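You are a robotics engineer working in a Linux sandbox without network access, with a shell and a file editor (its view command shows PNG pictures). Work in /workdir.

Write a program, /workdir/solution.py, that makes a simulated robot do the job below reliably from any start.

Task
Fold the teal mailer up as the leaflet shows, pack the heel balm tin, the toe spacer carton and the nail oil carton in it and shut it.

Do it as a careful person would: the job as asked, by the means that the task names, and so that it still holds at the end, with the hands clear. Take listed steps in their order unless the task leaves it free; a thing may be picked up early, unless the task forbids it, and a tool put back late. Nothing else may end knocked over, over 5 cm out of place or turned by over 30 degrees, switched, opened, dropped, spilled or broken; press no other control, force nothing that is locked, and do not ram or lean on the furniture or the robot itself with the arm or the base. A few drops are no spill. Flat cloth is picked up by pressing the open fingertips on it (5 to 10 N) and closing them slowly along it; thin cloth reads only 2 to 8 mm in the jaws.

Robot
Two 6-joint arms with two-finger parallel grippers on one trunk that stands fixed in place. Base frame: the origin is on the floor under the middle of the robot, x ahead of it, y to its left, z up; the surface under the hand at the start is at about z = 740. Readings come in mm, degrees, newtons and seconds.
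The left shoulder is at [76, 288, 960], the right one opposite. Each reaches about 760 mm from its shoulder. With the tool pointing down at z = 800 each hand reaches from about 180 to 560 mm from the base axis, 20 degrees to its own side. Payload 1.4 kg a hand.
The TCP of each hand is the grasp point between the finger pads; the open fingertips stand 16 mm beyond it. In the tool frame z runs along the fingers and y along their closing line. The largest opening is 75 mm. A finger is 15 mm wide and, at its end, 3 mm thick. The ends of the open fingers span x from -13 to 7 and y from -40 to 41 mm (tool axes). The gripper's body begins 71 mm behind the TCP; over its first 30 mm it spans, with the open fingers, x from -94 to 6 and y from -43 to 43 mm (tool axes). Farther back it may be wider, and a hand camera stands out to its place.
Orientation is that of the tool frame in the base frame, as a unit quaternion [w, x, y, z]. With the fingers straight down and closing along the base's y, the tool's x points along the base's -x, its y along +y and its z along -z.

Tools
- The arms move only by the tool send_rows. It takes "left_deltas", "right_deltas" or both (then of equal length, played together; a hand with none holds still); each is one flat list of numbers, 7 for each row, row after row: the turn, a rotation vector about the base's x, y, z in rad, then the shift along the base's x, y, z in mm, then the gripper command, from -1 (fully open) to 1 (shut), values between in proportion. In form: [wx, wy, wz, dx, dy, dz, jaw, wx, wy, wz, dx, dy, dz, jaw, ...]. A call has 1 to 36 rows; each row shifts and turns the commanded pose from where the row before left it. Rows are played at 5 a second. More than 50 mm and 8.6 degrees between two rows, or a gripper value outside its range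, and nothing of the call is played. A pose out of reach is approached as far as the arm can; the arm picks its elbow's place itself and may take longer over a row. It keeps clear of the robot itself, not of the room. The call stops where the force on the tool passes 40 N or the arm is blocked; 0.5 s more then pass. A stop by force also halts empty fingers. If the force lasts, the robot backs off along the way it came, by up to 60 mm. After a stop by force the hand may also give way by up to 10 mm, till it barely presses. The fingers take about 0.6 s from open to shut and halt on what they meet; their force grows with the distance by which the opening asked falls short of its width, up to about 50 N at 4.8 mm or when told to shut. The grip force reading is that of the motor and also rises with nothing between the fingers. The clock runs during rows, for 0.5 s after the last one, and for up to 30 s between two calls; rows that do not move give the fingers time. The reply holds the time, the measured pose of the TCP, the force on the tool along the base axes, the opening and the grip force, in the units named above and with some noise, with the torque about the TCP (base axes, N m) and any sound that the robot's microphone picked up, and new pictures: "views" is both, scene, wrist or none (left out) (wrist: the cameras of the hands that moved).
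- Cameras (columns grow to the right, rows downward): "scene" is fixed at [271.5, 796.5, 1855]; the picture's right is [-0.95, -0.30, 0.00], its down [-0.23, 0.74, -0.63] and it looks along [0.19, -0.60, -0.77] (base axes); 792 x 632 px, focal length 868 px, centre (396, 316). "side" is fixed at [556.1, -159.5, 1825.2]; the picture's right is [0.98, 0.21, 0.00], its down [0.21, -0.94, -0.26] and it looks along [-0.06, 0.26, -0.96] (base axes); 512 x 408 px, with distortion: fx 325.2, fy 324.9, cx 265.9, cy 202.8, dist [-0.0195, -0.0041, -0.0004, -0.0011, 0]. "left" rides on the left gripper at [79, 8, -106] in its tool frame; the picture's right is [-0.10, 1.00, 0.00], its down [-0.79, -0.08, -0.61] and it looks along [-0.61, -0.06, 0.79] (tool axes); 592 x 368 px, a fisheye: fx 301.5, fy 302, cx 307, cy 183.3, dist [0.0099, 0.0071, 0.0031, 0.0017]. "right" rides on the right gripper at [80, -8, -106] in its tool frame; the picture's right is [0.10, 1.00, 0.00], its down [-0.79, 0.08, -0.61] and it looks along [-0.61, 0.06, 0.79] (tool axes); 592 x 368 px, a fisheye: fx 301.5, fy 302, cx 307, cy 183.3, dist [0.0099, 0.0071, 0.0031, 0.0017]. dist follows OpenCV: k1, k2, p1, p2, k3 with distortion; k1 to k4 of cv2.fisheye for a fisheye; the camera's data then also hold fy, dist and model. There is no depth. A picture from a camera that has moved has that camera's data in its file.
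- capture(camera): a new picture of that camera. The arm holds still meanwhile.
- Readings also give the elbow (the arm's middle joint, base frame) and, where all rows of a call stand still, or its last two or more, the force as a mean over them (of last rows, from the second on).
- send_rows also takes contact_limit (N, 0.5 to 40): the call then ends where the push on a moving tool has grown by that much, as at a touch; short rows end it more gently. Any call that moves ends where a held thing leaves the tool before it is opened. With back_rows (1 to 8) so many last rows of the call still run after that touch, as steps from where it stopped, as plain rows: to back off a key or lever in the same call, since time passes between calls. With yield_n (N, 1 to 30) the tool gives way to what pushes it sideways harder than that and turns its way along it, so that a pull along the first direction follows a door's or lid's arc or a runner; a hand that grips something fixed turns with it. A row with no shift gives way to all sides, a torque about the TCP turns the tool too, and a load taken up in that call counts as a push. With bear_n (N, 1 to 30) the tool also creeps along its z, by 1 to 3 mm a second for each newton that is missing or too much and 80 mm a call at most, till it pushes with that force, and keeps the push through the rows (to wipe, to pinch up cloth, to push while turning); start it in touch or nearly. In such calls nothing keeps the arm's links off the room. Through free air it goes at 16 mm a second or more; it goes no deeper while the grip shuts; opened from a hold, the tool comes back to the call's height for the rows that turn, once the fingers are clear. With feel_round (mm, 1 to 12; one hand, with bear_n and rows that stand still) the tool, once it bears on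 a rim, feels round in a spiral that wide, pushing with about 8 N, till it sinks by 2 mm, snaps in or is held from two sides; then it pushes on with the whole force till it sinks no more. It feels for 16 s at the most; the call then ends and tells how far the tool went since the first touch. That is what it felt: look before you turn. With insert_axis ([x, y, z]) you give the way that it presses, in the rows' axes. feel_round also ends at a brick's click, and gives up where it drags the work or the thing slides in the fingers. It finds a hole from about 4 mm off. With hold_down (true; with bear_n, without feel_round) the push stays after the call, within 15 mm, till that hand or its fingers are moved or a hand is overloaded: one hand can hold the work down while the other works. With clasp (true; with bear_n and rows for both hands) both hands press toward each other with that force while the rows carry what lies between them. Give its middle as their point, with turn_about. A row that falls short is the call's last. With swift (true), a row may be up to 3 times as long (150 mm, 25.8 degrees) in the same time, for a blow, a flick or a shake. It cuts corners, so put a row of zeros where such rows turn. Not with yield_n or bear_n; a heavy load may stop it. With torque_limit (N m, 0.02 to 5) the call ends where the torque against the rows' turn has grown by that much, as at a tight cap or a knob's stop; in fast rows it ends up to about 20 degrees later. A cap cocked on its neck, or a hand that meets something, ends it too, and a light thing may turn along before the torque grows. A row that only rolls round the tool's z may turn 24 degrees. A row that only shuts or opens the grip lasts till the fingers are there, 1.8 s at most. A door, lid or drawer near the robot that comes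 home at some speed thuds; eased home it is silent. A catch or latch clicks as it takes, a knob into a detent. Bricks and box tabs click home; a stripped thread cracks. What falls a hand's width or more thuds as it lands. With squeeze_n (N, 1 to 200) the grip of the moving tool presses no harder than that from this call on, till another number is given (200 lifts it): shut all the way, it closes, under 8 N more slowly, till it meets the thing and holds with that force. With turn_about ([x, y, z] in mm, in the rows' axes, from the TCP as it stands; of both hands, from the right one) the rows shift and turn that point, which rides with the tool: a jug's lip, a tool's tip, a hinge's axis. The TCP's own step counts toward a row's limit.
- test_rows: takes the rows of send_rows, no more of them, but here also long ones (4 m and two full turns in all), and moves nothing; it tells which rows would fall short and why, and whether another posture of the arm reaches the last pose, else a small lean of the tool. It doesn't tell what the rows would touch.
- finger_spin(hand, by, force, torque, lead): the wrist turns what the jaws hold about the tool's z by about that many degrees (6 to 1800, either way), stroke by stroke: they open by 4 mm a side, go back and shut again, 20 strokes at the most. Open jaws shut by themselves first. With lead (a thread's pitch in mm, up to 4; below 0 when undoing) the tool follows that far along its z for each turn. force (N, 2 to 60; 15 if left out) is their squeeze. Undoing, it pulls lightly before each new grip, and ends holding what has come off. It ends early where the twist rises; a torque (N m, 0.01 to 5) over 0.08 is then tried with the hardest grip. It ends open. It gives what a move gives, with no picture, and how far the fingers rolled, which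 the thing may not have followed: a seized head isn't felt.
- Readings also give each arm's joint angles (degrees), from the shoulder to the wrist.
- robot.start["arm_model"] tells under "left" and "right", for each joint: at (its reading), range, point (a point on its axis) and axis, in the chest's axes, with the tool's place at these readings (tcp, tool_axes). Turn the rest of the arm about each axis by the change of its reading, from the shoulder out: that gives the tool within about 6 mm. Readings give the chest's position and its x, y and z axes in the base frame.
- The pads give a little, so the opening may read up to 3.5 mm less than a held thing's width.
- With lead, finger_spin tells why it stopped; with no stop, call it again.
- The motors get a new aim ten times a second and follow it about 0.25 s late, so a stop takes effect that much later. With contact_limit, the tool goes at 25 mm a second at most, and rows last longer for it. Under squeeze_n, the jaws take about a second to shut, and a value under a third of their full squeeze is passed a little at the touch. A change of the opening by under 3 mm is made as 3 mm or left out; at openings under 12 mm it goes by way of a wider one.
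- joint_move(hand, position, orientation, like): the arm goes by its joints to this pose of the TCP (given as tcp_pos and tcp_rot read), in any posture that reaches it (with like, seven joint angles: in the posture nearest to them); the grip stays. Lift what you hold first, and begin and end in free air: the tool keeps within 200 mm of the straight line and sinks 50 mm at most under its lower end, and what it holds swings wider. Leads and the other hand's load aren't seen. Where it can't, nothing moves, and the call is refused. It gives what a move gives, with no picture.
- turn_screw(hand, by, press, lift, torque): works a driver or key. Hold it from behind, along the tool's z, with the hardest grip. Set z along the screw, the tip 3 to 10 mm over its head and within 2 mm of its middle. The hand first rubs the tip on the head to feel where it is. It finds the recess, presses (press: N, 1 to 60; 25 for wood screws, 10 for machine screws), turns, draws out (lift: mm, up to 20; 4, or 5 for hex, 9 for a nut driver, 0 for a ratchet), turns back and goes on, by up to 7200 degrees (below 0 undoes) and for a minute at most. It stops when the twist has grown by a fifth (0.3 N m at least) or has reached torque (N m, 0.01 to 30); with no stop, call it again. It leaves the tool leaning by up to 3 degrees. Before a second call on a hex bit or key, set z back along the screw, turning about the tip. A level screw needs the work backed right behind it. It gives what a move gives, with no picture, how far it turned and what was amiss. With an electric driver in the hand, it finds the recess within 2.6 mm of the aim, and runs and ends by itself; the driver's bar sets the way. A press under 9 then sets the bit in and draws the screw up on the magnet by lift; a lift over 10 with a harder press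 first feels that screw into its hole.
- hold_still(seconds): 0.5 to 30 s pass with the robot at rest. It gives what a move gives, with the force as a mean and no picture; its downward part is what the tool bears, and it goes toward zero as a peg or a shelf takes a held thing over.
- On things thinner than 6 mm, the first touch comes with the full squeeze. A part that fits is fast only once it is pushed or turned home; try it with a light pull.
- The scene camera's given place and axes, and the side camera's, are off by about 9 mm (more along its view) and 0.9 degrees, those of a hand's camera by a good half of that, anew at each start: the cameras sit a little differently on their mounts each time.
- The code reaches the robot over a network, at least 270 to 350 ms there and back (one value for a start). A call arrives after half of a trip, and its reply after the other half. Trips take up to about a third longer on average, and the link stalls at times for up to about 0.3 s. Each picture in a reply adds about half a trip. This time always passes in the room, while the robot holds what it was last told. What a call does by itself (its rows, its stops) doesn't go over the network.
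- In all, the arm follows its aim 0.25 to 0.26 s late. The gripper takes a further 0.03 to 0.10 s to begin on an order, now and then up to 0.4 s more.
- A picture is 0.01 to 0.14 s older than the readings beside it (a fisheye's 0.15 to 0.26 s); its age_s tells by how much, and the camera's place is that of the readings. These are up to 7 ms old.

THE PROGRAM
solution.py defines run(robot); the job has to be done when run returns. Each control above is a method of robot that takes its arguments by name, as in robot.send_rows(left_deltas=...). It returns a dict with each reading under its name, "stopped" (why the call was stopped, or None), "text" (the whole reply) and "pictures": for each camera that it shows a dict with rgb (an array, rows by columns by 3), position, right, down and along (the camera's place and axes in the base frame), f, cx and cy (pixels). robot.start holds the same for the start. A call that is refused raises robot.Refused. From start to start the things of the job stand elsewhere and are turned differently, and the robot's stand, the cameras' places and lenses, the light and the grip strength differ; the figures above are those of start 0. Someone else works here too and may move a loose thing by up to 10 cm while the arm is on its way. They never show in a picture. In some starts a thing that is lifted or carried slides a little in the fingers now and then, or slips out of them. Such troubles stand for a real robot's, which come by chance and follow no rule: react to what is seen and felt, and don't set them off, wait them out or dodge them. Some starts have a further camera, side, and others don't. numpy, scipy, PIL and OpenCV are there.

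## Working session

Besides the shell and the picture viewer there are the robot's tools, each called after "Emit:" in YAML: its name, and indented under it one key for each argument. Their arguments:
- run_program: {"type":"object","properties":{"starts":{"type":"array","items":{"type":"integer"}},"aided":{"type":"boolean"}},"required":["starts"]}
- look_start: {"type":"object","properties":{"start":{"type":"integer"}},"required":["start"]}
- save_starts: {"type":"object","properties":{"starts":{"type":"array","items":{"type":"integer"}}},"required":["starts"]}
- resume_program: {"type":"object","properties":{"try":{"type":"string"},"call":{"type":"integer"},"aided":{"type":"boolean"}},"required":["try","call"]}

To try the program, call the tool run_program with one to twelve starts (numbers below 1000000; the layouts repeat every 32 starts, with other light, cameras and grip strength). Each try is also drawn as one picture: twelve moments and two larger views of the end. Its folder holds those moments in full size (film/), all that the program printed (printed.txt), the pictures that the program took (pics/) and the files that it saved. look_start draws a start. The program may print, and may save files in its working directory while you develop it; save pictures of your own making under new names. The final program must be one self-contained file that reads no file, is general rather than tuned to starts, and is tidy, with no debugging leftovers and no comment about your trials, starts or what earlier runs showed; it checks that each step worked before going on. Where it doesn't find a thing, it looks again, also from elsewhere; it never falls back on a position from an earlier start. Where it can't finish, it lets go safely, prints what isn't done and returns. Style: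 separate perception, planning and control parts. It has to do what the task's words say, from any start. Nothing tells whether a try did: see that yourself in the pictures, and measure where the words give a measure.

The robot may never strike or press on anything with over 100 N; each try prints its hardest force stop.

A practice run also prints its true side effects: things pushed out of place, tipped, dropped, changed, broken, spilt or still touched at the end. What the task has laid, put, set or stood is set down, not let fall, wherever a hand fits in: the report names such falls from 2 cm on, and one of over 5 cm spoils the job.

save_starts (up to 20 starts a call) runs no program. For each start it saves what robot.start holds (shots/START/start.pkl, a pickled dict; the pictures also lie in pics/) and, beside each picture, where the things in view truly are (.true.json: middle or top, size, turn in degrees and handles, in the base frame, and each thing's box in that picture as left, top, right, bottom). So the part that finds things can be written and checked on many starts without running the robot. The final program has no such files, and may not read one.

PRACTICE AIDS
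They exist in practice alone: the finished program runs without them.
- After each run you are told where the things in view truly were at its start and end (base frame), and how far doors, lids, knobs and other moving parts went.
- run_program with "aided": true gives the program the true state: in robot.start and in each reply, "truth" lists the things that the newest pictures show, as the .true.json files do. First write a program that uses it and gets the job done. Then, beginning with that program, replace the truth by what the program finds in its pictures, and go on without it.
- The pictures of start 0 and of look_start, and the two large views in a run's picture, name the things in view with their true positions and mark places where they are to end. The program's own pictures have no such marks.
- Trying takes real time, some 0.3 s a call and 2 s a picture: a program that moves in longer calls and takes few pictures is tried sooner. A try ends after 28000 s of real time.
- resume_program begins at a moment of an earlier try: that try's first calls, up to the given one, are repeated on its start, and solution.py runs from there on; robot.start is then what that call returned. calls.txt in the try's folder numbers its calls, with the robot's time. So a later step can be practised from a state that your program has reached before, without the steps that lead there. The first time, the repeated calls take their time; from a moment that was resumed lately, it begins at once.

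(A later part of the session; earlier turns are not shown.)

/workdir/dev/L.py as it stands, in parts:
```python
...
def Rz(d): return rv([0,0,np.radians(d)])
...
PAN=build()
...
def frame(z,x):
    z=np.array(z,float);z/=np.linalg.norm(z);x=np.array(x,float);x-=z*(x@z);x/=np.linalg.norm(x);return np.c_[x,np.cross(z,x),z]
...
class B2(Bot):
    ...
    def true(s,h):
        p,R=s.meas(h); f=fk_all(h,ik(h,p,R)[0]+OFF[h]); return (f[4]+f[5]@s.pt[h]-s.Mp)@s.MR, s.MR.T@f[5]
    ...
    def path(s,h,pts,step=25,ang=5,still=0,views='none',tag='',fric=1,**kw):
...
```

View /workdir/runs/014_start0/film.png

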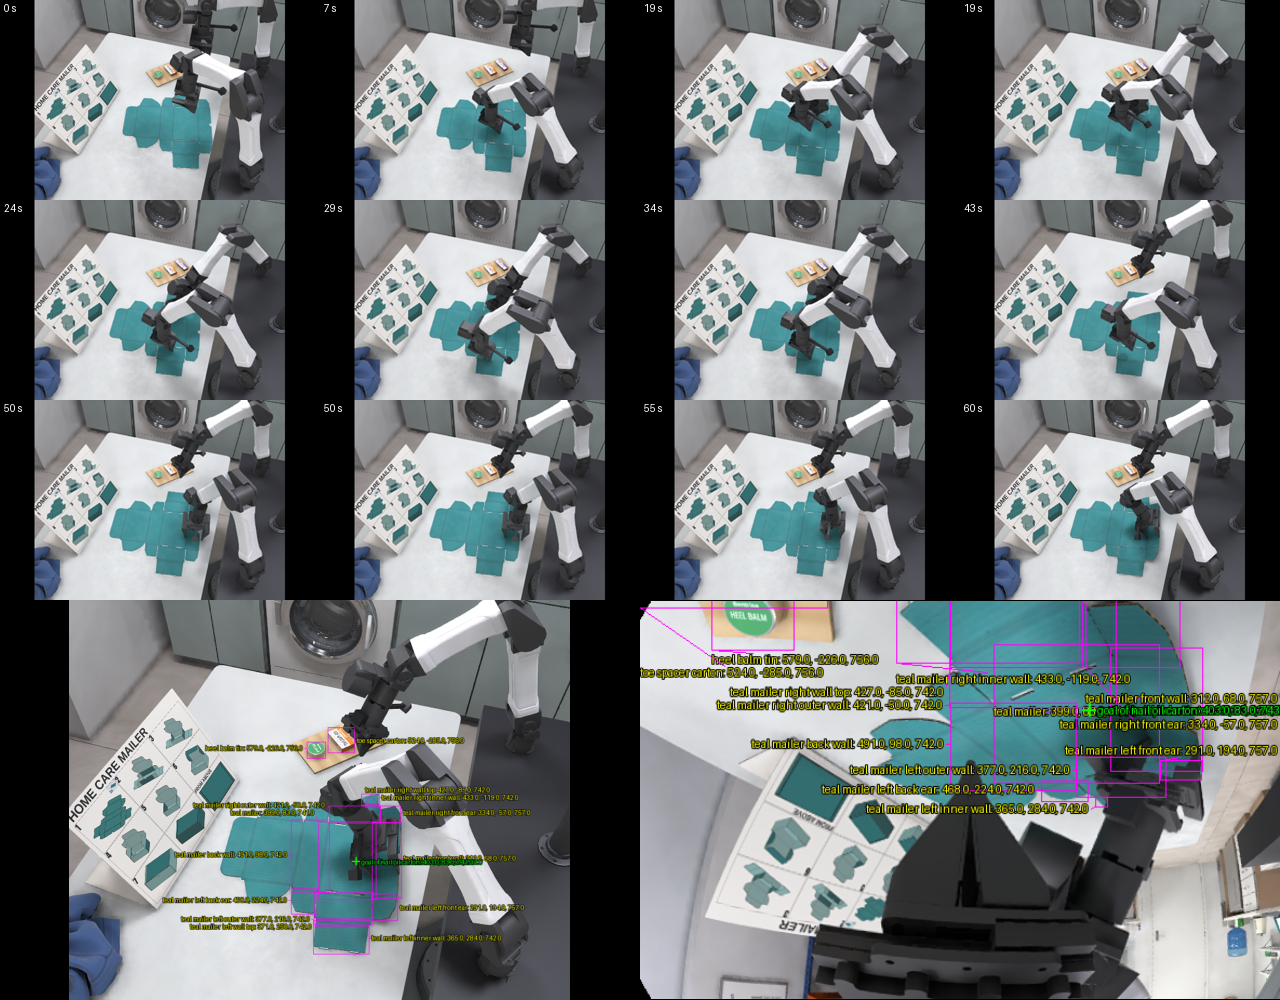

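View /workdir/v/m.png

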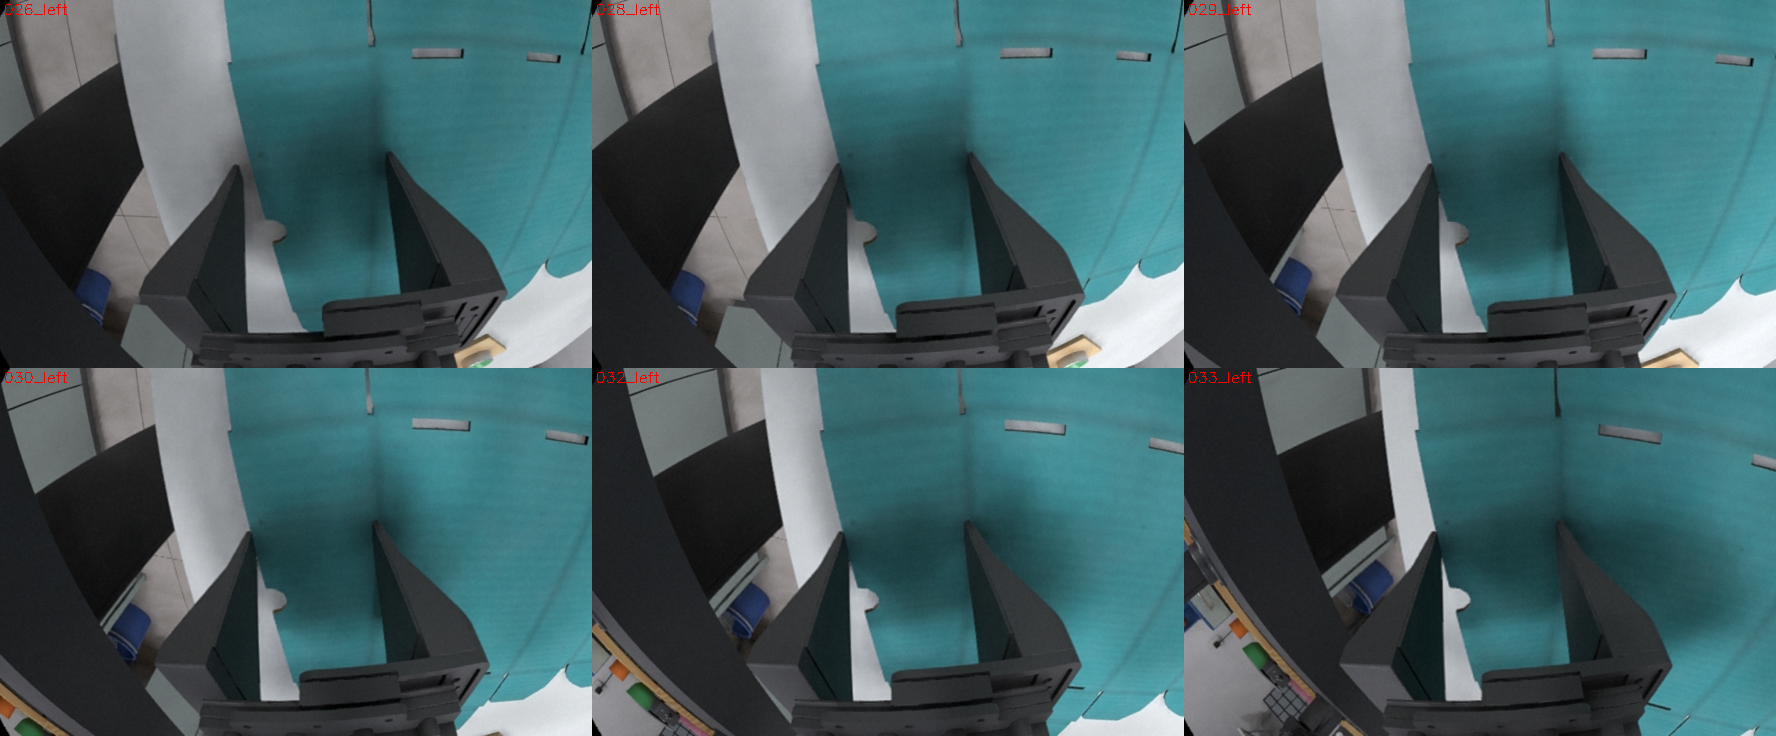

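```bash
cd /workdir && cat dev/cam.py dev/body.py dev/fake.py; cat tab.py; python3 - <<'E'
import json
t=json.load(open('shots/0/pics/000_scene.true.json'))
t=t if isinstance(t,list) else t.get('things',t)
for x in t[:7]: print(x)
E
```

```text
class Cam:
    def __init__(s,P):
        s.rgb=P['rgb']; s.pos=np.array(P['position'],float)
        U,_,V=np.linalg.svd(np.c_[P['right'],P['down'],P['along']]); s.R=U@V
        s.f=np.array([P['f'],P.get('fy',P['f'])]); s.c=np.array([P['cx'],P['cy']]); s.model=P.get('model'); s.k=np.array(P.get('dist',np.zeros(5)))
    def pix(s,X):
        if s.model=='fisheye':
            r=np.hypot(X[...,0],X[...,1])+1e-9; t=np.arctan2(r,X[...,2]); t2=t*t; k=s.k
            n=X[...,:2]*(t*(1+t2*(k[0]+t2*(k[1]+t2*(k[2]+t2*k[3]))))/r)[...,None]
        else:
            n=X[...,:2]/X[...,2:]
            if s.model:
                k=s.k; x,y=n[...,0],n[...,1]; r2=x*x+y*y; g=1+r2*(k[0]+r2*(k[1]+r2*k[4]))
                n=np.stack([x*g+2*k[2]*x*y+k[3]*(r2+2*x*x),y*g+k[2]*(r2+2*y*y)+2*k[3]*x*y],-1)
        return n*s.f+s.c-0.5
    def proj(s,X): return s.pix((np.asarray(X,float)-s.pos)@s.R)
    def rect(s,o,ex,ey,xr,yr,k):
        a,b=np.meshgrid(np.arange(xr[0],xr[1],1/k),np.arange(yr[0],yr[1],1/k))
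        uv=s.proj(np.array(o)+a[...,None]*np.array(ex)+b[...,None]*np.array(ey)).astype(np.float32)
        return cv2.remap(s.rgb,uv[...,0],uv[...,1],cv2.INTER_CUBIC)
def grid(im,xr,yr,k,st=10,lab=20):
    im=im.copy();ov=im.copy()
    for x in range(int(np.ceil(xr[0]/st))*st,xr[1],st):
        X=int((x-xr[0])*k); cv2.line(ov,(X,0),(X,im.shape[0]),(255,255,0),1)
        if x%lab==0: cv2.putText(im,str(x),(X+1,12),0,0.38,(255,0,0),1);cv2.putText(ov,str(x),(X+1,12),0,0.38,(255,0,0),1)
    for y in range(int(np.ceil(yr[0]/st))*st,yr[1],st):
        Y=int((y-yr[0])*k); cv2.line(ov,(0,Y),(im.shape[1],Y),(255,255,0),1)
        if y%lab==0: cv2.putText(im,str(y),(1,Y-1),0,0.38,(255,0,0),1);cv2.putText(ov,str(y),(1,Y-1),0,0.38,(255,0,0),1)
    return cv2.addWeighted(im,0.75,ov,0.25,0)
def wr(n,im): cv2.imwrite(n,im[...,::-1])
def hand_balls(width):
    """spheres (tool frame) that cover the hand: x,y,z,r"""
    B=[]
    for s in (1,-1):
        for x,z,t in ((0,11,4),(0,0,7),(-12,-2,7),(-2,-14,11),(-18,-14,11),(-32,-20,13),(-5,-32,18),(-25,-34,18),(-46,-34,18),(-8,-52,24),(-34,-52,24),(-60,-50,24),(-80,-54,24)):
            B.append((x,s*(width/2+t/2),z,max(t/2+2,6)))
    for x in (-12,-44,-76):
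        for y in (-26,0,26): B.append((x,y,-82,21))
    for z in (-115,-140,-166,-185): B.append((-44,0,z,34))
    for x,z,r in ((5,-135,9),(25,-130,8),(45,-124,8),(63,-118,8),(83,-111,16)): B.append((x,0,z,r))
    return np.array(B,float)
def arm_balls(h,q,width):
    sh,el,wr,Wc,p,R=fk_all(h,q); B=hand_balls(width)
    B=np.c_[B[:,:3]@R.T+p,B[:,3]]
    L=[np.r_[a+(b-a)*t,r] for a,b,n,r in ((Wc,wr,3,36),(wr,el,7,34),(el,sh,6,40)) for t in np.arange(1,n+1)/n]
    return np.r_[B,L]
def gap(A,B): return (np.linalg.norm(A[:,None,:3]-B[None,:,:3],axis=2)-A[:,None,3]-B[None,:,3]).min()
import sys,pickle,os,numpy as np
sys.path.insert(0,'/workdir')
src=open('/workdir/solution.py').read(); G={}; exec(src,G)
exec(open('/workdir/dev/body.py').read(),G)
class Fake:
    class Refused(Exception): pass
    def __init__(s,start):
        s.start=start; s.t=0; s.n=0
        s.p={h:(np.array(start[h+'_tcp_pos'],float),G['q2R'](start[h+'_tcp_rot'])) for h in G['SIDE']}; s.w={h:start[h+'_width'] for h in G['SIDE']}
    def rep(s):
        r=dict(time_s=s.t,stopped=None,text='',pictures={},truth=[])
        for h,(p,R) in s.p.items():
            q=G['ik'](h,p,R)[0]
            r.update({h+'_tcp_pos':list(p),h+'_tcp_rot':G['R2q'](R),h+'_force':[0,0,0],h+'_width':s.w[h],h+'_joint angles':list(q[:2])+[0]+list(q[2:])})
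        return r
    def send_rows(s,left_deltas=None,right_deltas=None,**k):
        D={h:np.reshape(d,(-1,7)) for h,d in (('left',left_deltas),('right',right_deltas)) if d is not None}
        s.n+=1; mg=1e9; mm=(1e9,); mb=1e9
        for i in range(len(list(D.values())[0])):
            for h,d in D.items():
                r=d[i]; assert np.linalg.norm(r[:3])<np.radians(8.6) and np.linalg.norm(r[3:6])<50,('row too long',r)
                s.p[h]=(s.p[h][0]+r[3:6],G['rv'](r[:3])@s.p[h][1]); s.w[h]=(1-r[6])*37.5
                q,m=G['ik'](h,*s.p[h]); mm=min(mm,(m,h,i,tuple(q.round())))
            B={h:G['arm_balls'](h,G['ik'](h,*s.p[h])[0],s.w[h]) for h in s.p}
            mg=min(mg,G['gap'](B['left'],B['right'])); s.t+=.2
            for h in D:
                b=B[h][:-13]; mb=min(mb,(np.linalg.norm(np.maximum(0,np.c_[b[:,0]-140,b[:,2]-890,830-b[:,2]]),axis=1)-b[:,3]).min())
        s.t+=.85
        if mg<25 or mm[0]<3 or mb<10: print(f'!! call {s.n}: gap {mg:.0f} plate {mb:.0f} margin {mm[0]:.1f}',mm[1],mm[2],np.array(mm[3]))
        return s.rep()
    def capture(s,camera): s.n+=1; return s.rep()
    def hold_still(s,seconds): s.n+=1; s.t+=seconds; return s.rep()
a=sys.argv[1]
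if ':' in a:
    d,c=a.split(':'); st=pickle.load(open(f'/workdir/runs/{d}/states.pkl','rb'))[int(c)]; start=pickle.load(open('/workdir/shots/0/start.pkl','rb'))
    for h in st[0]: start[h+'_tcp_pos']=st[0][h][0]; start[h+'_tcp_rot']=G['R2q'](st[0][h][1]); start[h+'_width']=(1-st[1][h])*37.5
else: start=pickle.load(open(f'/workdir/shots/{a}/start.pkl','rb'))
os.chdir('/tmp'); G['QUIET']=True
f=Fake(start); G['run'](f); print('dry run: calls',f.n,'time',round(f.t))
import json,pickle,glob,numpy as np
for s in range(32):
    d=pickle.load(open(f'shots/{s}/start.pkl','rb'))
    T={}
    for f in glob.glob(f'shots/{s}/pics/*.true.json'):
        for t in json.load(open(f))['things']: T[t['name']]=t
    m=T['teal mailer']
    print(s,list(d['pictures']),m['centre'],m['size'],m['yaw'],'| cam',d['pictures']['scene']['position'],d['pictures']['scene']['f'], d['pictures']['scene']['rgb'].shape)
    print('    ',[(n,t.get('centre',t.get('top')),t.get('size'),t.get('yaw')) for n,t in T.items() if 'wall' not in n and ' ear' not in n and n!='teal mailer'], d['left_tcp_pos'],d['right_tcp_pos'])
{'name': 'teal mailer', 'centre': [357.0, 34.0, 741.0], 'size': [206.0, 123.0, 3.0], 'yaw': -76.0, 'tilt': 0, 'foot_top_z': [740.0, 743.0], 'box': [436, 335, 521, 450]}
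{'name': 'heel balm tin', 'centre': [579.0, -226.0, 756.0], 'size': [50.0, 50.0, 17.0], 'yaw': 132.0, 'tilt': 0, 'foot_top_z': [748.0, 765.0], 'box': [376, 224, 405, 250]}
{'name': 'teal mailer inside', 'top': [360.0, 35.0, 743.0], 'size': [162.0, 96.0], 'yaw': -76.0}
{'name': 'toe spacer carton', 'centre': [524.0, -285.0, 756.0], 'size': [76.0, 42.0, 17.0], 'yaw': 137.0, 'tilt': 0, 'foot_top_z': [748.0, 765.0], 'box': [409, 202, 451, 241]}
{'name': 'nail oil carton', 'centre': [473.0, -340.0, 757.0], 'size': [84.0, 30.0, 18.0], 'yaw': 142.0, 'tilt': 0, 'foot_top_z': [748.0, 766.0]}
{'name': 'teal mailer front wall', 'centre': [266.0, 12.0, 741.0], 'moves': 'turns', 'axis': [-0.24, 0.97, 0.0], 'pivot': [297.0, 19.0, 741.0], 'now': 0.0, 'shut_open': [90.0, 0.0], 'box': [516, 340, 563, 451]}
{'name': 'teal mailer left outer wall', 'centre': [325.0, 165.0, 741.0], 'moves': 'turns', 'axis': [0.97, 0.24, 0.0], 'pivot': [332.0, 134.0, 741.0], 'now': 0.0, 'shut_open': [90.0, 0.0], 'box': [434, 445, 523, 489]}
```

```bash
cd /workdir && cat > dev/lay.py <<'E'
import json,numpy as np
EDGE=[214,238,162,222,298,214,258,218,258,258,162,190,254,254,218,218,210,306,366,250,162,262,366,290,266,266,254,254,198,198,210,214]
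def layout(n):
    o={}
    for c in ('scene','side','left','right'):
        t=json.load(open(f'/workdir/shots/{n}/pics/000_{c}.true.json'))
        t=t if isinstance(t,list) else t['things']
        for x in t: o.setdefault(x['name'],x)
    return o
E
python3 - <<'E'
import sys; sys.path.insert(0,'dev')
from L import *
from lay import *
ims=[]
for n in range(32):
    o=layout(n); im=np.full((210,300,3),255,np.uint8); k=.22
    P=lambda X:np.round(np.c_[150-(X[:,1]-80)*k,205-X[:,0]*k]).astype(np.int32)
    m=o['teal mailer']; R=Rz(m['yaw']+90); c=np.array(m['centre'])
    for p in PAN.values(): cv2.fillPoly(im,[P(p['poly']@R.T+c)],(170,170,40))
    t=o.get('toe spacer carton')
    if t:
        B=np.array([[-120,-65,0],[120,-65,0],[120,65,0],[-120,65,0]])@Rz(t['yaw']+90).T+t['centre']; cv2.fillPoly(im,[P(B)],(90,160,220))
    for nm in ('heel balm tin','toe spacer carton','nail oil carton'):
        if nm in o: cv2.circle(im,tuple(P(np.array([o[nm]['centre']]))[0].tolist()),5,(0,0,0),1)
    cv2.polylines(im,[P(np.array([[EDGE[n],-600],[EDGE[n],760]]))],False,(0,0,255))
    for s in (1,-1): cv2.circle(im,tuple(P(np.array([[60,300*s]]))[0].tolist()),int(480*k),(200,200,200),1)
    cv2.drawMarker(im,tuple(P(np.array([[420,0]]))[0].tolist()),(0,0,255),0,6)
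    cv2.putText(im,str(n),(2,14),0,.5,(0,0,0)); cv2.rectangle(im,(0,0),(299,209),(0,0,0)); ims.append(im)
ims+= [ims[0]*0]*4
cv2.imwrite('v/lay.png',np.vstack([np.hstack(ims[i*6:i*6+6]) for i in range(6)]))
E
```

```text
(no output)
```

View /workdir/v/lay.png

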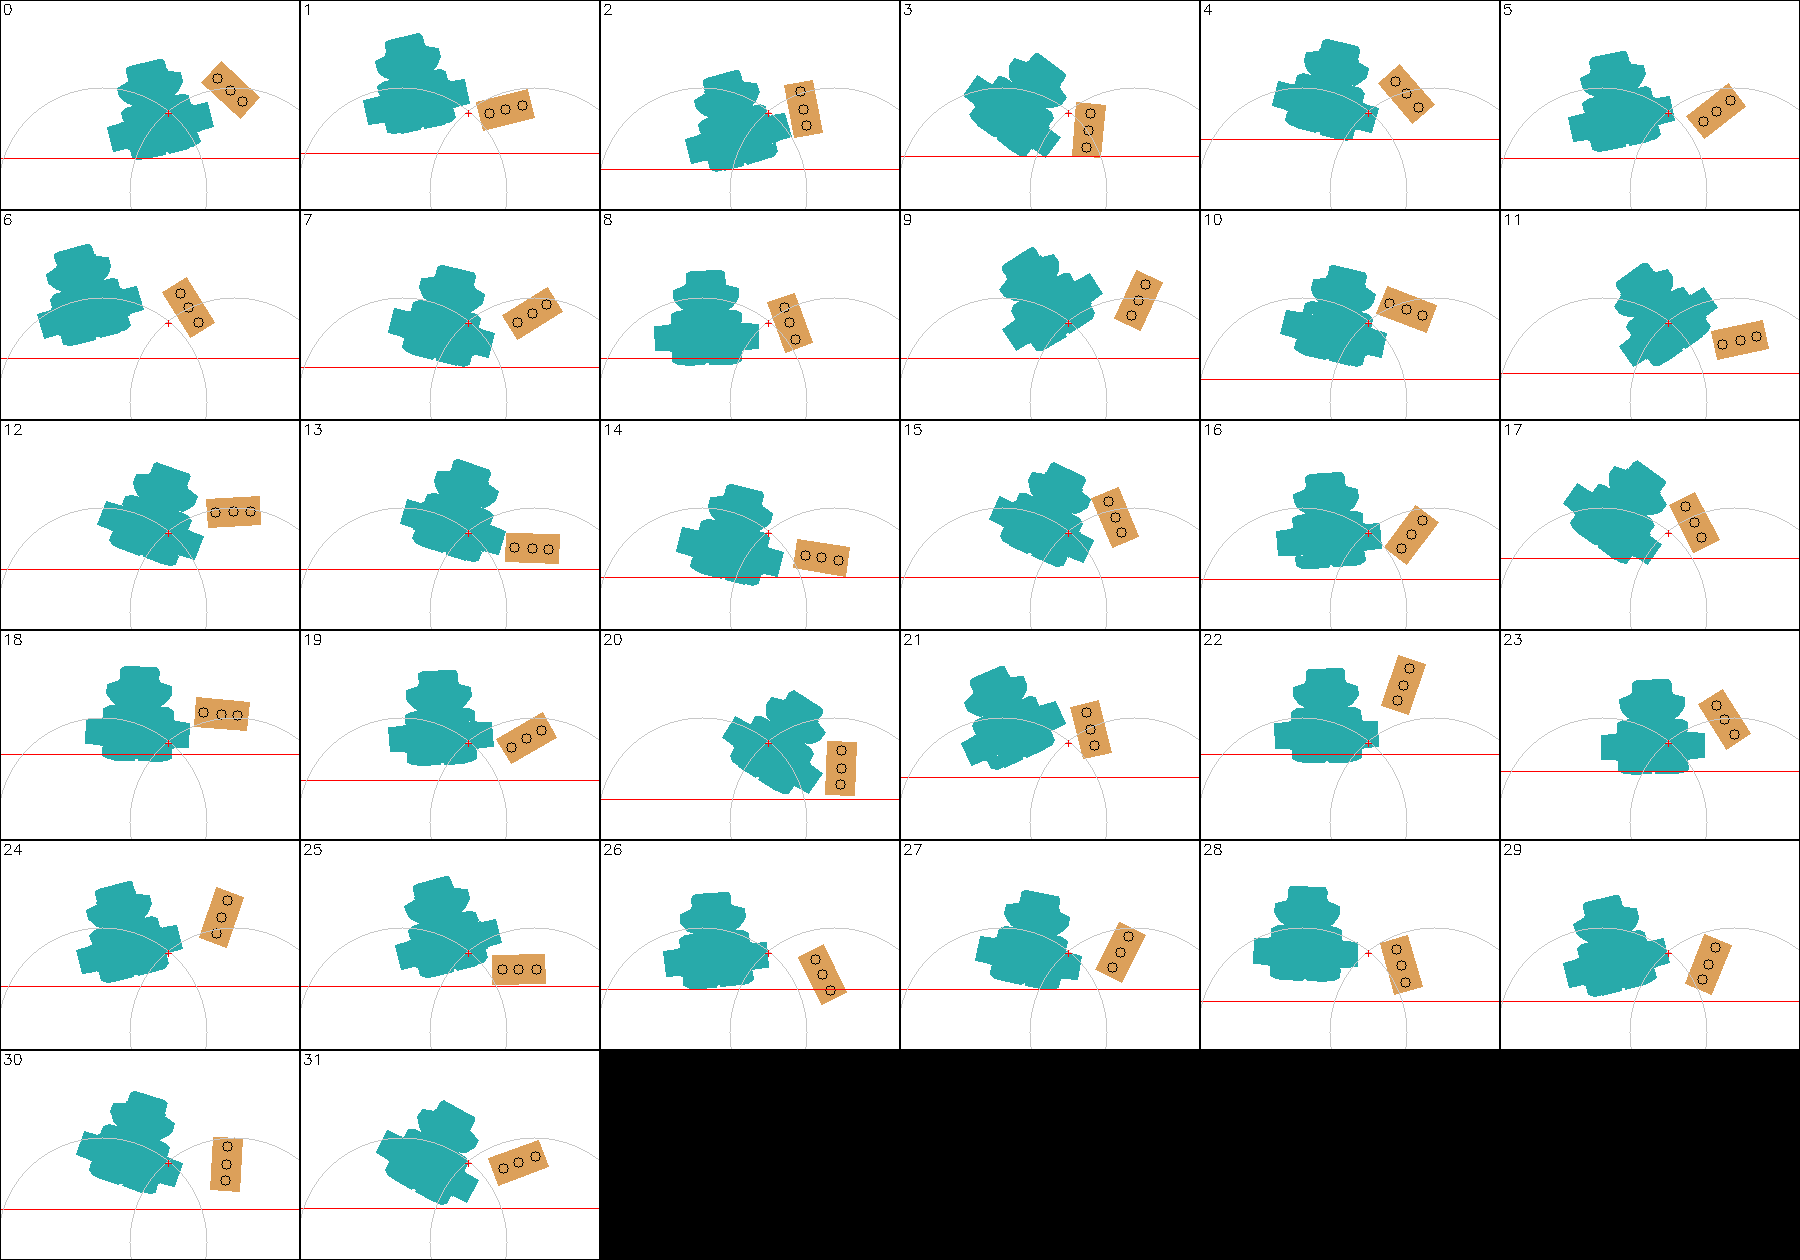

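```bash
mkdir -p /workdir/src && cd /workdir/src && cat > 10_geom.py <<'E'
"""Folds a die-cut mailer, packs three things in it and shuts it.

Lengths are in mm, angles in degrees and forces in N.  The mailer's frame has
its origin on the table under the middle of the base, x toward the lid, y to
the left and z up.
"""
import itertools

import cv2
import numpy as np

# ======================================================================
# Geometry
# ======================================================================

X, Y, Z = np.eye(3)
DOWN = np.diag([-1., 1., -1.])
TABLE_Z = 740.


def vec(*values):
    return np.array(values, float)


def sin(angle):
    return np.sin(np.radians(angle))


def cos(angle):
    return np.cos(np.radians(angle))


def wrap(angle):
    return (angle + 180.) % 360. - 180.


def heading(azimuth):
    return vec(cos(azimuth), sin(azimuth), 0.)


def unit(v):
    return v / (np.linalg.norm(v, axis=-1, keepdims=True) + 1e-12)


def axis_rotation(axis, angle):
    """Rotation (or a stack of them) about coordinate axis 0, 1 or 2."""
    c, s = cos(angle), sin(angle)
    i, j = (axis + 1) % 3, (axis + 2) % 3
    R = np.zeros(np.shape(angle) + (3, 3))
    R[..., axis, axis] = 1.
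    R[..., i, i] = R[..., j, j] = c
    R[..., j, i], R[..., i, j] = s, -s
    return R


def rx(angle):
    return axis_rotation(0, angle)


def ry(angle):
    return axis_rotation(1, angle)


def rz(angle):
    return axis_rotation(2, angle)


def rotation(turn):
    """Rotation matrix of a rotation vector in degrees."""
    return cv2.Rodrigues(np.radians(np.asarray(turn, float)))[0]


def turn_of(R):
    """Rotation vector, in degrees, of a rotation matrix."""
    return np.degrees(cv2.Rodrigues(R)[0][:, 0])


def from_quaternion(q):
    w, v = q[0], np.array(q[1:], float)
    return rotation(unit(v) * 2 * np.degrees(np.arctan2(np.linalg.norm(v), w)))


def apply(R, v):
    return (R @ np.asarray(v, float)[..., None])[..., 0]


def transposed(R):
    return np.swapaxes(R, -1, -2)


def frame_of(place):
    """Rotation and origin of a thing that stands at (x, y, yaw) on the table."""
    return rz(place[2]), vec(place[0], place[1], TABLE_Z)


E
cat > 20_arm.py <<'E'
# ======================================================================
# Model of the robot
# ======================================================================

SIDE = {'left': 1., 'right': -1.}
OTHER = {'left': 'right', 'right': 'left'}
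JOINT_LOW = vec(-148, -88, 2, -88, 2, -118)
JOINT_HIGH = vec(173, 118, 175, 88, 178, 118)
UPPER_ARM, FOREARM, WRIST_LINK, ELBOW_BEND = 264., 252.3, 73.9, 13.76
WRIST_TO_TCP = vec(44., 0., 166.3)
TIP = vec(0., 0., 16.)
OPEN = 75.


def shoulder(hand):
    return vec(60., 300. * SIDE[hand], 960.)


def forward(hand, q):
    """Shoulder, elbow, wrist, wrist centre, TCP and tool axes at joint angles q."""
    s = SIDE[hand]
    q = np.moveaxis(np.asarray(q, float), -1, 0)
    swing = rz(-s * q[0])
    start = shoulder(hand) + 20. * swing[..., 0]
    elbow = start + UPPER_ARM * (swing @ ry(q[1]))[..., 2]
    wrist = elbow + FOREARM * (swing @ ry(q[1] + q[2] - ELBOW_BEND))[..., 2]
    pitched = swing @ ry(q[1] + q[2] + q[3])
    centre = wrist + WRIST_LINK * pitched[..., 2]
    R = pitched @ rx(s * (90. - q[4])) @ rz(-s * q[5])
    return start, elbow, wrist, centre, centre + R @ WRIST_TO_TCP, R


def inverse(hand, p, R):
    """Joint angles for a tool pose, and how far inside the arm's limits it is."""
    s = SIDE[hand]
    d = p - R @ WRIST_TO_TCP - shoulder(hand)
    swing = np.degrees(np.arctan2(d[..., 1], d[..., 0]))
    M = rz(-swing) @ R
    pitch = (np.degrees(np.arctan2(M[..., 0, 2], M[..., 2, 2])) + 30.) % 360. - 30.
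    yaw = np.degrees(np.arcsin(np.clip(-M[..., 1, 2], -1., 1.)))
    N = rx(-yaw) @ ry(-pitch) @ M
    roll = np.degrees(np.arctan2(N[..., 1, 0], N[..., 0, 0]))
    out = np.hypot(d[..., 0], d[..., 1]) - 20. - WRIST_LINK * sin(pitch)
    up = d[..., 2] - WRIST_LINK * cos(pitch)
    span = np.hypot(out, up)
    fold = (span ** 2 - UPPER_ARM ** 2 - FOREARM ** 2) / (2 * UPPER_ARM * FOREARM)
    elbow = np.degrees(np.arccos(np.clip(fold, -1., 1.)))
    lift = np.degrees(np.arctan2(out, up)
                      - np.arctan2(FOREARM * sin(elbow), UPPER_ARM + FOREARM * cos(elbow)))
    q = np.stack([-s * swing, lift, elbow + ELBOW_BEND, pitch - lift - elbow - ELBOW_BEND,
                  90. - s * yaw, -s * roll], -1)
    margin = np.minimum(q - JOINT_LOW, JOINT_HIGH - q).min(-1)
    return q, np.minimum(margin, 0.5 * (UPPER_ARM + FOREARM - span))


def lever_arms(hand, q, point):
    """Motion of a tool point (m per rad) for each joint, as a 6 x 3 array."""
    *_, p, R = forward(hand, q + np.vstack([np.zeros(6), 0.01 * np.eye(6)]))
    moved = p + R @ point
    return (moved[1:] - moved[0]) / 1000. / np.radians(0.01)


def hand_shape():
    """Balls that stand for the hand: centres, radii and the finger (0: none) of each."""
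    balls = []
    depth = (0, 16, 36, 46, 61, 78)
    back_edge, thickness = (-6, -20, -48, -62, -94, -94), (3, 7, 14, 18, 24, 24)
    for finger, d in itertools.product((1, -1), (0, 6, 12, 19, 27, 36, 46, 56, 68)):
        back, half = np.interp(d, depth, back_edge), np.interp(d, depth, thickness) / 2
        for x in np.linspace(7 - half, back + half, 2 + d // 19):
            balls.append((x, finger * half, 16 - d, half, finger))
    balls += [(x, y, -78, 17, 0) for x in (-9, -32, -55, -79) for y in (-28, 0, 28)]
    balls += [(-44, 0, z, 34, 0) for z in (-115, -140, -166, -185)]
    balls += [(x, 0, z, r, 0) for x, z, r in ((5, -135, 9), (20, -131, 8), (35, -127, 8),
                                              (50, -122, 8), (63, -118, 8), (83, -111, 20))]
    balls = np.array(balls, float)
    return balls[:, :3], balls[:, 3], balls[:, 4]


HAND_CENTRES, HAND_RADII, HAND_FINGER = hand_shape()
LINK_SHARES = [np.arange(1, n + 1) / n for n in (2, 7, 5)]
RADII = np.r_[HAND_RADII, [36.] * 2, [34.] * 7, [40.] * 5]
IS_FINGER = np.r_[HAND_FINGER != 0, [False] * 14]
FROM_TIP = np.r_[16. - HAND_CENTRES[:, 2], [300.] * 14]


def arm_balls(hand, q, opening):
    """Centres of the balls that cover hand and arm, for a stack of postures."""
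    start, elbow, wrist, centre, p, R = forward(hand, q)
    local = HAND_CENTRES + opening[:, None, None] / 2 * HAND_FINGER[:, None] * Y
    links = [a[:, None] + (b - a)[:, None] * share[:, None] for a, b, share
             in zip((centre, wrist, elbow), (wrist, elbow, start), LINK_SHARES)]
    return np.concatenate([local @ transposed(R) + p[:, None]] + links, 1)


def gap_to_trunk(balls):
    """Room between each ball of the hand and wrist and the plate that carries the arms."""
    b = balls[:, :-12]
    ahead = np.maximum(b[..., 0] - 140., 0.)
    beside = np.maximum(np.abs(b[..., 1]) - 380., 0.)
    above = np.maximum(b[..., 2] - 890., 0.)
    return np.sqrt(ahead ** 2 + beside ** 2 + above ** 2) - RADII[:-12]


def gap_between_arms(a, b):
    big = RADII > 6.
    a, b, r = a[:, big], b[:, big], RADII[big]
    square = (a * a).sum(2)[:, :, None] + (b * b).sum(2)[:, None] - 2 * a @ transposed(b)
    return (np.sqrt(np.maximum(square, 0.)) - r[:, None] - r).min((1, 2))


E
cat > 30_mailer.py <<'E'
# ======================================================================
# Model of the mailer
# ======================================================================

CARD = 2.8
HALF_DEPTH, HALF_WIDTH, WALL = 61.5, 103., 63.2
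FLANK = {1: 'left', -1: 'right'}


class Panel:
    """A flat part of the blank; it folds up about a crease on its parent."""

    def __init__(self, name, parent, crease, inward, corners):
        self.name, self.parent = name, parent
        self.crease = vec(*crease, 0.)
        self.inward = inward
        self.axis = np.cross(Z, heading(inward))
        self.corners = np.c_[np.array(corners, float), np.zeros(len(corners))]


def blank_panels():
    def mirrored(corners):
        return [(u, -v) for u, v in corners[::-1]]

    def rectangle(u0, u1, v0, v1):
        return [(u0, v0), (u1, v0), (u1, v1), (u0, v1)]

    rounded = [(283 + 18 * cos(a), 69.5 + 18 * sin(a)) for a in (0, 45, 90)]
    ear = [(64.5, 99.8), (122.7, 99.8), (120.5, 134), (106.5, 158), (68, 158), (64.5, 154)]
    wing = [(128, 91.8), (236, 91.8), (218, 146.5), (178, 146.5), (158, 134), (140, 119), (130, 104)]
    inner = [(-58.5, 173.1), (58.5, 173.1), (55.5, 234.7), (-55.5, 234.7)]
    panels = [
        Panel('base', None, (0, 0), 0, rectangle(-61.5, 61.5, -103, 103)),
        Panel('front', 'base', (-61.5, 0), 0, rectangle(-124.7, -61.5, -99.8, 99.8)),
        Panel('back', 'base', (61.5, 0), 180, rectangle(61.5, 124.7, -99.8, 99.8)),
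        Panel('lid', 'back', (124.7, 0), 180, rectangle(124.7, 244, -91.8, 91.8)),
        Panel('tuck', 'lid', (244, 0), 180, [(244, -87.5)] + mirrored(rounded) + rounded + [(244, 87.5)])]
    for s, flank in FLANK.items():
        for name, parent, v, corners in (
                ('front ear', 'front', 99.8, [(-u, v) for u, v in ear[::-1]]),
                ('back ear', 'back', 99.8, ear),
                ('outer', 'base', 103., rectangle(-62.5, 62.5, 103, 166.4)),
                ('top', flank + ' outer', 166.4, rectangle(-58.5, 58.5, 166.4, 173.1)),
                ('inner', flank + ' top', 173.1, inner),
                ('wing', 'lid', 91.8, wing)):
            panels.append(Panel(f'{flank} {name}', parent, (0, s * v), -90 * s,
                                corners if s > 0 else mirrored(corners)))
    return panels


PANELS = blank_panels()
INDEX = {panel.name: i for i, panel in enumerate(PANELS)}


def panel_borders():
    """Outward normals and offsets of the borders of each panel, padded to eight."""
    normals, offsets = np.zeros((len(PANELS), 8, 3)), np.zeros((len(PANELS), 8))
    for i, panel in enumerate(PANELS):
        n = unit(np.cross(np.roll(panel.corners, -1, 0) - panel.corners, Z))
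        normals[i, :len(n)], offsets[i, :len(n)] = n, (n * panel.corners).sum(1)
    return normals, offsets


BORDER_NORMALS, BORDER_OFFSETS = panel_borders()


def panel_frames(angles):
    """Rotation and shift of each panel in the mailer's frame, for (stacks of) crease angles."""
    R = np.zeros(angles.shape + (3, 3))
    p = np.zeros(angles.shape + (3,))
    R[..., 0, :, :], p[..., 0, :] = np.eye(3), CARD / 2 * Z
    for i, panel in enumerate(PANELS[1:], 1):
        axis = int(np.argmax(np.abs(panel.axis)))
        fold = axis_rotation(axis, angles[..., i] * panel.axis[axis])
        up = INDEX[panel.parent]
        R[..., i, :, :] = R[..., up, :, :] @ fold
        p[..., i, :] = p[..., up, :] + apply(R[..., up, :, :], panel.crease - fold @ panel.crease)
    return R, p


def gap_to_panels(points, frames):
    """Distance of points (n, m, 3) in the mailer's frame from each panel: (n, panels, m)."""
    R, p = frames
    planes = np.concatenate([BORDER_NORMALS @ transposed(R), R[..., None, :, 2]], 2)
    offsets = apply(planes, p)
    offsets[..., :8] += BORDER_OFFSETS
    n = len(points)
    heights = planes.reshape(n, -1, 3).astype('f') @ transposed(points).astype('f')
    heights = heights.reshape(n, len(PANELS), 9, -1) - offsets[..., None].astype('f')
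    beside = np.maximum(heights[:, :, :8].max(2), 0.)
    return np.hypot(beside, heights[:, :, 8]) - CARD / 2


class Mailer:
    """Where the mailer stands, (x, y, yaw), and how far each crease is folded."""

    def __init__(self, place, angles=None):
        self.place = np.array(place, float)
        self.angles = np.zeros(len(PANELS)) if angles is None else np.array(angles, float)

    def __getitem__(self, name):
        return self.angles[INDEX[name]]

    def __setitem__(self, name, angle):
        self.angles[INDEX[name]] = angle

    def folded(self, folds):
        other = Mailer(self.place, self.angles)
        for name, angle in folds.items():
            other[name] = angle
        return other

    def on_panel(self, name, u, v):
        """A point of the flat blank as it now stands, and the way that folds its panel on."""
        R, p = panel_frames(self.angles)
        i = INDEX[name]
        return R[i] @ vec(u, v, 0.) + p[i], R[i][:, 2]

    def outlines(self):
        """The corners of each panel in the robot's frame."""
        R, p = panel_frames(self.angles)
        turn, origin = frame_of(self.place)
        return [(panel.corners @ R[i].T + p[i]) @ turn.T + origin for i, panel in enumerate(PANELS)]


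E
cd /workdir; cat runs/013_start0/printed.txt | tail -5 | cut -c1-600; cat last.sh; cat dev/e8.py; python3 - <<'E'
import pickle
L=pickle.load(open('runs/014_start0/log.pkl','rb'))
print(L[21]['text'][:1500])
print([k for k in L[21]])
E
```

```text
2  l at [ 65.2 190.1   2.6] err [  5.4 -20.8  -0.2] [-4.5 -0.9  1.1] F [ 1.2 -5.   9.5] w 49.5 
3  l at [ 59.3 208.4  62.2] err [-0.5 -2.5 -0.6] [-0.9  0.3  1. ] F [-0.4  0.4 -1.6] w 49.9 
       M [354.0, 78.0, 742.0] 17.0 0
5  l at [238.5 115.8  40. ] err [ 0.5  0.8 -0. ] [-0.   0.1 -0. ] F [-5.5  1.5  0.3] w 59.0 
6  r at [-47.7 -19.3  28.9] err [0. 0. 0.] [0. 0. 0.] F [-0.4  0.5  2. ] w 0.0 ["right hand out of reach, approached as far as the arm can: row 25 (row 25: the arm would meet the robot's body; short by 4.0 mm and 1.0 degrees)"]
cd /workdir; D=$(ls -d runs/* | tail -1); echo $D; cat $D/printed.txt
def drag(b,h,pt,R,w,goal,F=12):
    """press two fingertips at pt and carry the blank to goal (x,y,angle)"""
    b.use(h,TIP); pt=np.array([*pt,2.8])
    b.path(h,[W(pt+[0,0,40],R,j=jw(w)),W(pt+[0,0,6],step=10),W(pt,step=3),W(F=[0,0,-F])],still=1)
    GR,Gp=Rz(goal[2]),np.array([*goal[:2],740.])
    b.path(h,W((Gp+GR@pt-b.Mp)@b.MR,b.MR.T@GR@R,step=12),ang=3,still=1)
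    b.path(h,[W(F=[0,0,0]),W(b.tgt[h][0]+[0,0,60])])
    b.setM(*goal); b.sync(h)
def run(robot):
    b=B2(robot)
    drag(b,'left',(54,135),lean(0,0,180),50,(410,115,40))
    w=60; R=pad(195,6,35,-1); b.use('left',padpt(w,-1))
    b.path('left',W([238,115,40],R,j=jw(w)))
    b.use('right',TIP); RR=pad(0,50,0,-1)
    b.path('right',[W([-70,-20,90],pad(0,40,0,-1),j=1),W([-45,-20,25],RR),W([-40,-20,3],step=6),W(F=[0,0,-18])],still=1)
    b.path('left',[W([238,115,8],step=10),W([238,115,0],step=2),W(F=[0,0,-1])])
    b.path('left',[W([229,113,0],F=[-3,0,-1],n=4),W(F=[-6,0,0],n=3)],views='wrist')
    def arc(L):
        o=[]
        for th,al,r,N in L:
            R,p=poses(dict(back=th,lid=min(th*.7,11)))['lid']; c=R@[229-r,113,-1.4]+p
            d=c-[61.5,113,0]; d/=np.linalg.norm(d)
            o.append(W(c,pad(195,al,35,-1),F=-N*d,step=10))
        return o
    b.path('left',arc([(1,6,0,6),(2,6,0,6),(4,6,0,6),(8,8,0,5.5),(14,10,0,5),(20,12,0,4.5)]),views='wrist')
    b.path('left',arc([(30,16,0,4),(40,20,0,4),(50,25,0,4)]),views='wrist')
    b.path('left',arc([(60,25,8,3),(70,25,18,2),(80,22,25,0),(90,20,25,0)]),views='both')
    b.path('left',arc([(100,18,25,0),(110,15,25,0),(120,15,25,0),(132,15,25,0)]),views='both')
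    b.path('left',arc([(120,15,25,0),(105,15,25,0),(90,15,25,0),(70,15,25,0)])+[W([150,170,190])],views='both')
    b.save()
time_s: 51.9
left_tcp_pos: [301.3, 109.4, 757.5]
left_tcp_rot: [-0.01, 0.669, 0.743, 0.008]
left_force: [-1.5, -0.8, 21.5]
left_mean force: [-0.54, -1.02, 22.19]
left_moment: [-0.07, -0.23, -0.01]
left_width: 63.1
left_grasp_force: 7.5
left_joint angles: [44.0, 34.3, 0.0, 115.4, 31.3, 90.8, -39.9]
left_elbow: [181.1, 183.1, 1177.8]
right_tcp_pos: [422.7, -121.5, 904.5]
right_tcp_rot: [0.234, -0.407, 0.871, 0.144]
right_force: [-0.4, 0.2, -1.9]
right_mean force: [0.01, 0.42, -1.78]
right_moment: [-0.04, 0.0, -0.05]
right_width: 0.0
right_grasp_force: 35.9
right_joint angles: [21.5, 15.7, 0.0, 106.4, 30.9, 72.3, -24.3]
right_elbow: [144.9, -267.0, 1214.0]
left joints allow a turn about the tool's z of: [80.0, -170.0]
chest position: [-0.1, -0.1, 960.0]
chest axes: [[1.0, 0.0, 0.0003], [0.0, 1.0, 0.0001], [-0.0003, -0.0001, 1.0]]
['stopped', 'text', 'time_s', 'left_tcp_pos', 'left_tcp_rot', 'left_force', 'left_mean force', 'left_moment', 'left_width', 'left_grasp_force', 'left_joint angles', 'left_elbow', 'right_tcp_pos', 'right_tcp_rot', 'right_force', 'right_mean force', 'right_moment', 'right_width', 'right_grasp_force', 'right_joint angles', 'right_elbow', "left joints allow a turn about the tool's z of", 'chest position', 'chest axes', 'truth', 'pictures']
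```

```bash
cd /workdir && cat src/10_geom.py src/20_arm.py > solution.py && cat >> solution.py <<'E'
import pickle
def lean(az,tilt,roll):
    return rotation(tilt*vec(sin(az),-cos(az),0))@rz(roll+180)@DOWN
def run(robot):
    rng=np.random.default_rng(0); out=[]; h='left'
    p0=np.array(robot.start[h+'_tcp_pos']); R0=from_quaternion(robot.start[h+'_tcp_rot'])
    while len(out)<150:
        R=lean(rng.uniform(110,250),rng.uniform(0,65),rng.uniform(60,300)); p=vec(440,rng.uniform(-60,420),rng.uniform(760,900))
        P=p-X*10*np.arange(34)[:,None]; q,m=inverse(h,P,np.tile(R,(34,1,1)))
        if m[:20].min()<3: continue
        rows=[*np.radians(turn_of(R@R0.T)),*(p-p0),1]+[0,0,0,-10,0,0,1]*33
        try: t=robot.test_rows(left_deltas=[float(x) for x in rows])['text']
        except robot.Refused as e: t='REF '+str(e)
        out.append((p,R,t))
    pickle.dump(out,open('probe.pkl','wb'))
    for o in out[:3]: print(o[2][:500])
E
```

```text
(no output)
```

Emit:
run_program:
  starts: [0]
  aided: true

```text
start 0: the program ran to its end; ended at 47 s after 150 calls; force stops 0; side effects: none; picture: runs/015_start0/film.png
truly, at the start (base frame, mm): teal mailer middle [357.0, 34.0, 741.0], turned -76.0 degrees; heel balm tin middle [579.0, -226.0, 756.0], turned 132.0 degrees; teal mailer inside top [360.0, 35.0, 743.0], turned -76.0 degrees; toe spacer carton middle [524.0, -285.0, 756.0], turned 137.0 degrees; nail oil carton middle [473.0, -340.0, 757.0], turned 142.0 degrees; teal mailer front wall middle [266.0, 12.0, 741.0], turned to 0.0 degrees (shut 90.0, open 0.0); teal mailer left outer wall middle [325.0, 165.0, 741.0], turned to 0.0 degrees (shut 90.0, open 0.0); teal mailer left front ear middle [237.0, 136.0, 741.0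], turned to -0.0 degrees (shut 90.0, open 0.0); teal mailer back wall middle [447.0, 56.0, 741.0], turned to -0.0 degrees (shut 90.0, open 0.0); teal mailer left wall top middle [316.0, 199.0, 741.0], turned to 0.0 degrees (shut 90.0, open 0.0); teal mailer left back ear middle [415.0, 180.0, 741.0], turned to 0.0 degrees (shut 90.0, open 0.0); teal mailer left inner wall middle [308.0, 232.0, 741.0], turned to 0.0 degrees (shut 90.0, open 0.0); teal mailer right outer wall middle [389.0, -97.0, 741.0], turned to 0.0 degrees (shut 90.0, open 0.0); teal mailer right front ear middle [298.0, -111.0, 741.0], turned to -0.0 degrees (shut 90.0, open 0.0); teal mailer right inner wall middle [405.0, -164.0, 741.0], turned to 0.0 degrees (shut 90.0, open 0.0); teal mailer right back ear middle [476.0, -68.0, 741.0], turned to 0.0 degrees (shut 90.0, open 0.0)
truly, at the end (base frame, mm): teal mailer middle [357.0, 34.0, 741.0], turned -76.0 degrees; heel balm tin middle [579.0, -226.0, 756.0], turned 132.0 degrees; teal mailer inside top [360.0, 35.0, 743.0], turned -76.0 degrees; toe spacer carton middle [524.0, -285.0, 756.0], turned 137.0 degrees; nail oil carton middle [473.0, -340.0, 757.0], turned 142.0 degrees; teal mailer front wall middle [266.0, 12.0, 741.0], turned to 0.0 degrees (shut 90.0, open 0.0); teal mailer left outer wall middle [325.0, 165.0, 741.0], turned to 0.0 degrees (shut 90.0, open 0.0); teal mailer left front ear middle [237.0, 136.0, 741.0], turned to -0.0 degrees (shut 90.0, open 0.0); teal mailer back wall middle [447.0, 56.0, 741.0], turned to -0.0 degrees (shut 90.0, open 0.0); teal mailer left wall top middle [316.0, 199.0, 741.0], turned to 0.0 degrees (shut 90.0, open 0.0); teal mailer left back ear middle [415.0, 180.0, 741.0], turned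 to 0.0 degrees (shut 90.0, open 0.0); teal mailer left inner wall middle [308.0, 232.0, 741.0], turned to 0.0 degrees (shut 90.0, open 0.0); teal mailer right outer wall middle [389.0, -97.0, 741.0], turned to 0.0 degrees (shut 90.0, open 0.0); teal mailer right front ear middle [298.0, -111.0, 741.0], turned to -0.0 degrees (shut 90.0, open 0.0); teal mailer right inner wall middle [405.0, -164.0, 741.0], turned to 0.0 degrees (shut 90.0, open 0.0); teal mailer right back ear middle [476.0, -68.0, 741.0], turned to 0.0 degrees (shut 90.0, open 0.0)
truly, parts that move: teal mailer front wall turns from 90 (shut) to 0 (open) degrees: 0 at the start, 0 to 0 on the way, 0 at the end; teal mailer left outer wall turns from 90 (shut) to 0 (open) degrees: 0 at the start, 0 to 0 on the way, 0 at the end; teal mailer left front ear turns from 90 (shut) to 0 (open) degrees: -0 at the start, -0 to -0 on the way, -0 at the end; teal mailer back wall turns from 90 (shut) to 0 (open) degrees: -0 at the start, -0 to -0 on the way, -0 at the end; teal mailer left wall top turns from 90 (shut) to 0 (open) degrees: 0 at the start, 0 to 0 on the way, 0 at the end; teal mailer left back ear turns from 90 (shut) to 0 (open) degrees: 0 at the start, 0 to 0 on the way, 0 at the end; teal mailer left inner wall turns from 90 (shut) to 0 (open) degrees: 0 at the start, 0 to 0 on the way, 0 at the end; teal mailer right outer wall turns from 90 (shut) to 0 (open) degrees: 0 at the start, 0 to 0 on the way, 0 at the end
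left hand would fall short: row 26, 27, 28, 29, 30, 31, 32, 33, 34 (row 26: the arm would meet the robot's body; short by 8.0 mm and 0.0 degrees; no clear posture reaches the last pose from here)
left hand would fall short: row 25, 26, 27, 28, 29, 30, 31, 32, 33, 34 (row 25: the arm would meet the robot's body; short by 8.0 mm and 0.0 degrees; no clear posture reaches the last pose from here)
left hand would fall short: row 24, 25, 26, 27, 28, 29, 30, 31, 32, 33, 34 (row 24: the arm would meet the robot's body; short by 11.0 mm and 0.0 degrees; no clear posture reaches the last pose from here)
```

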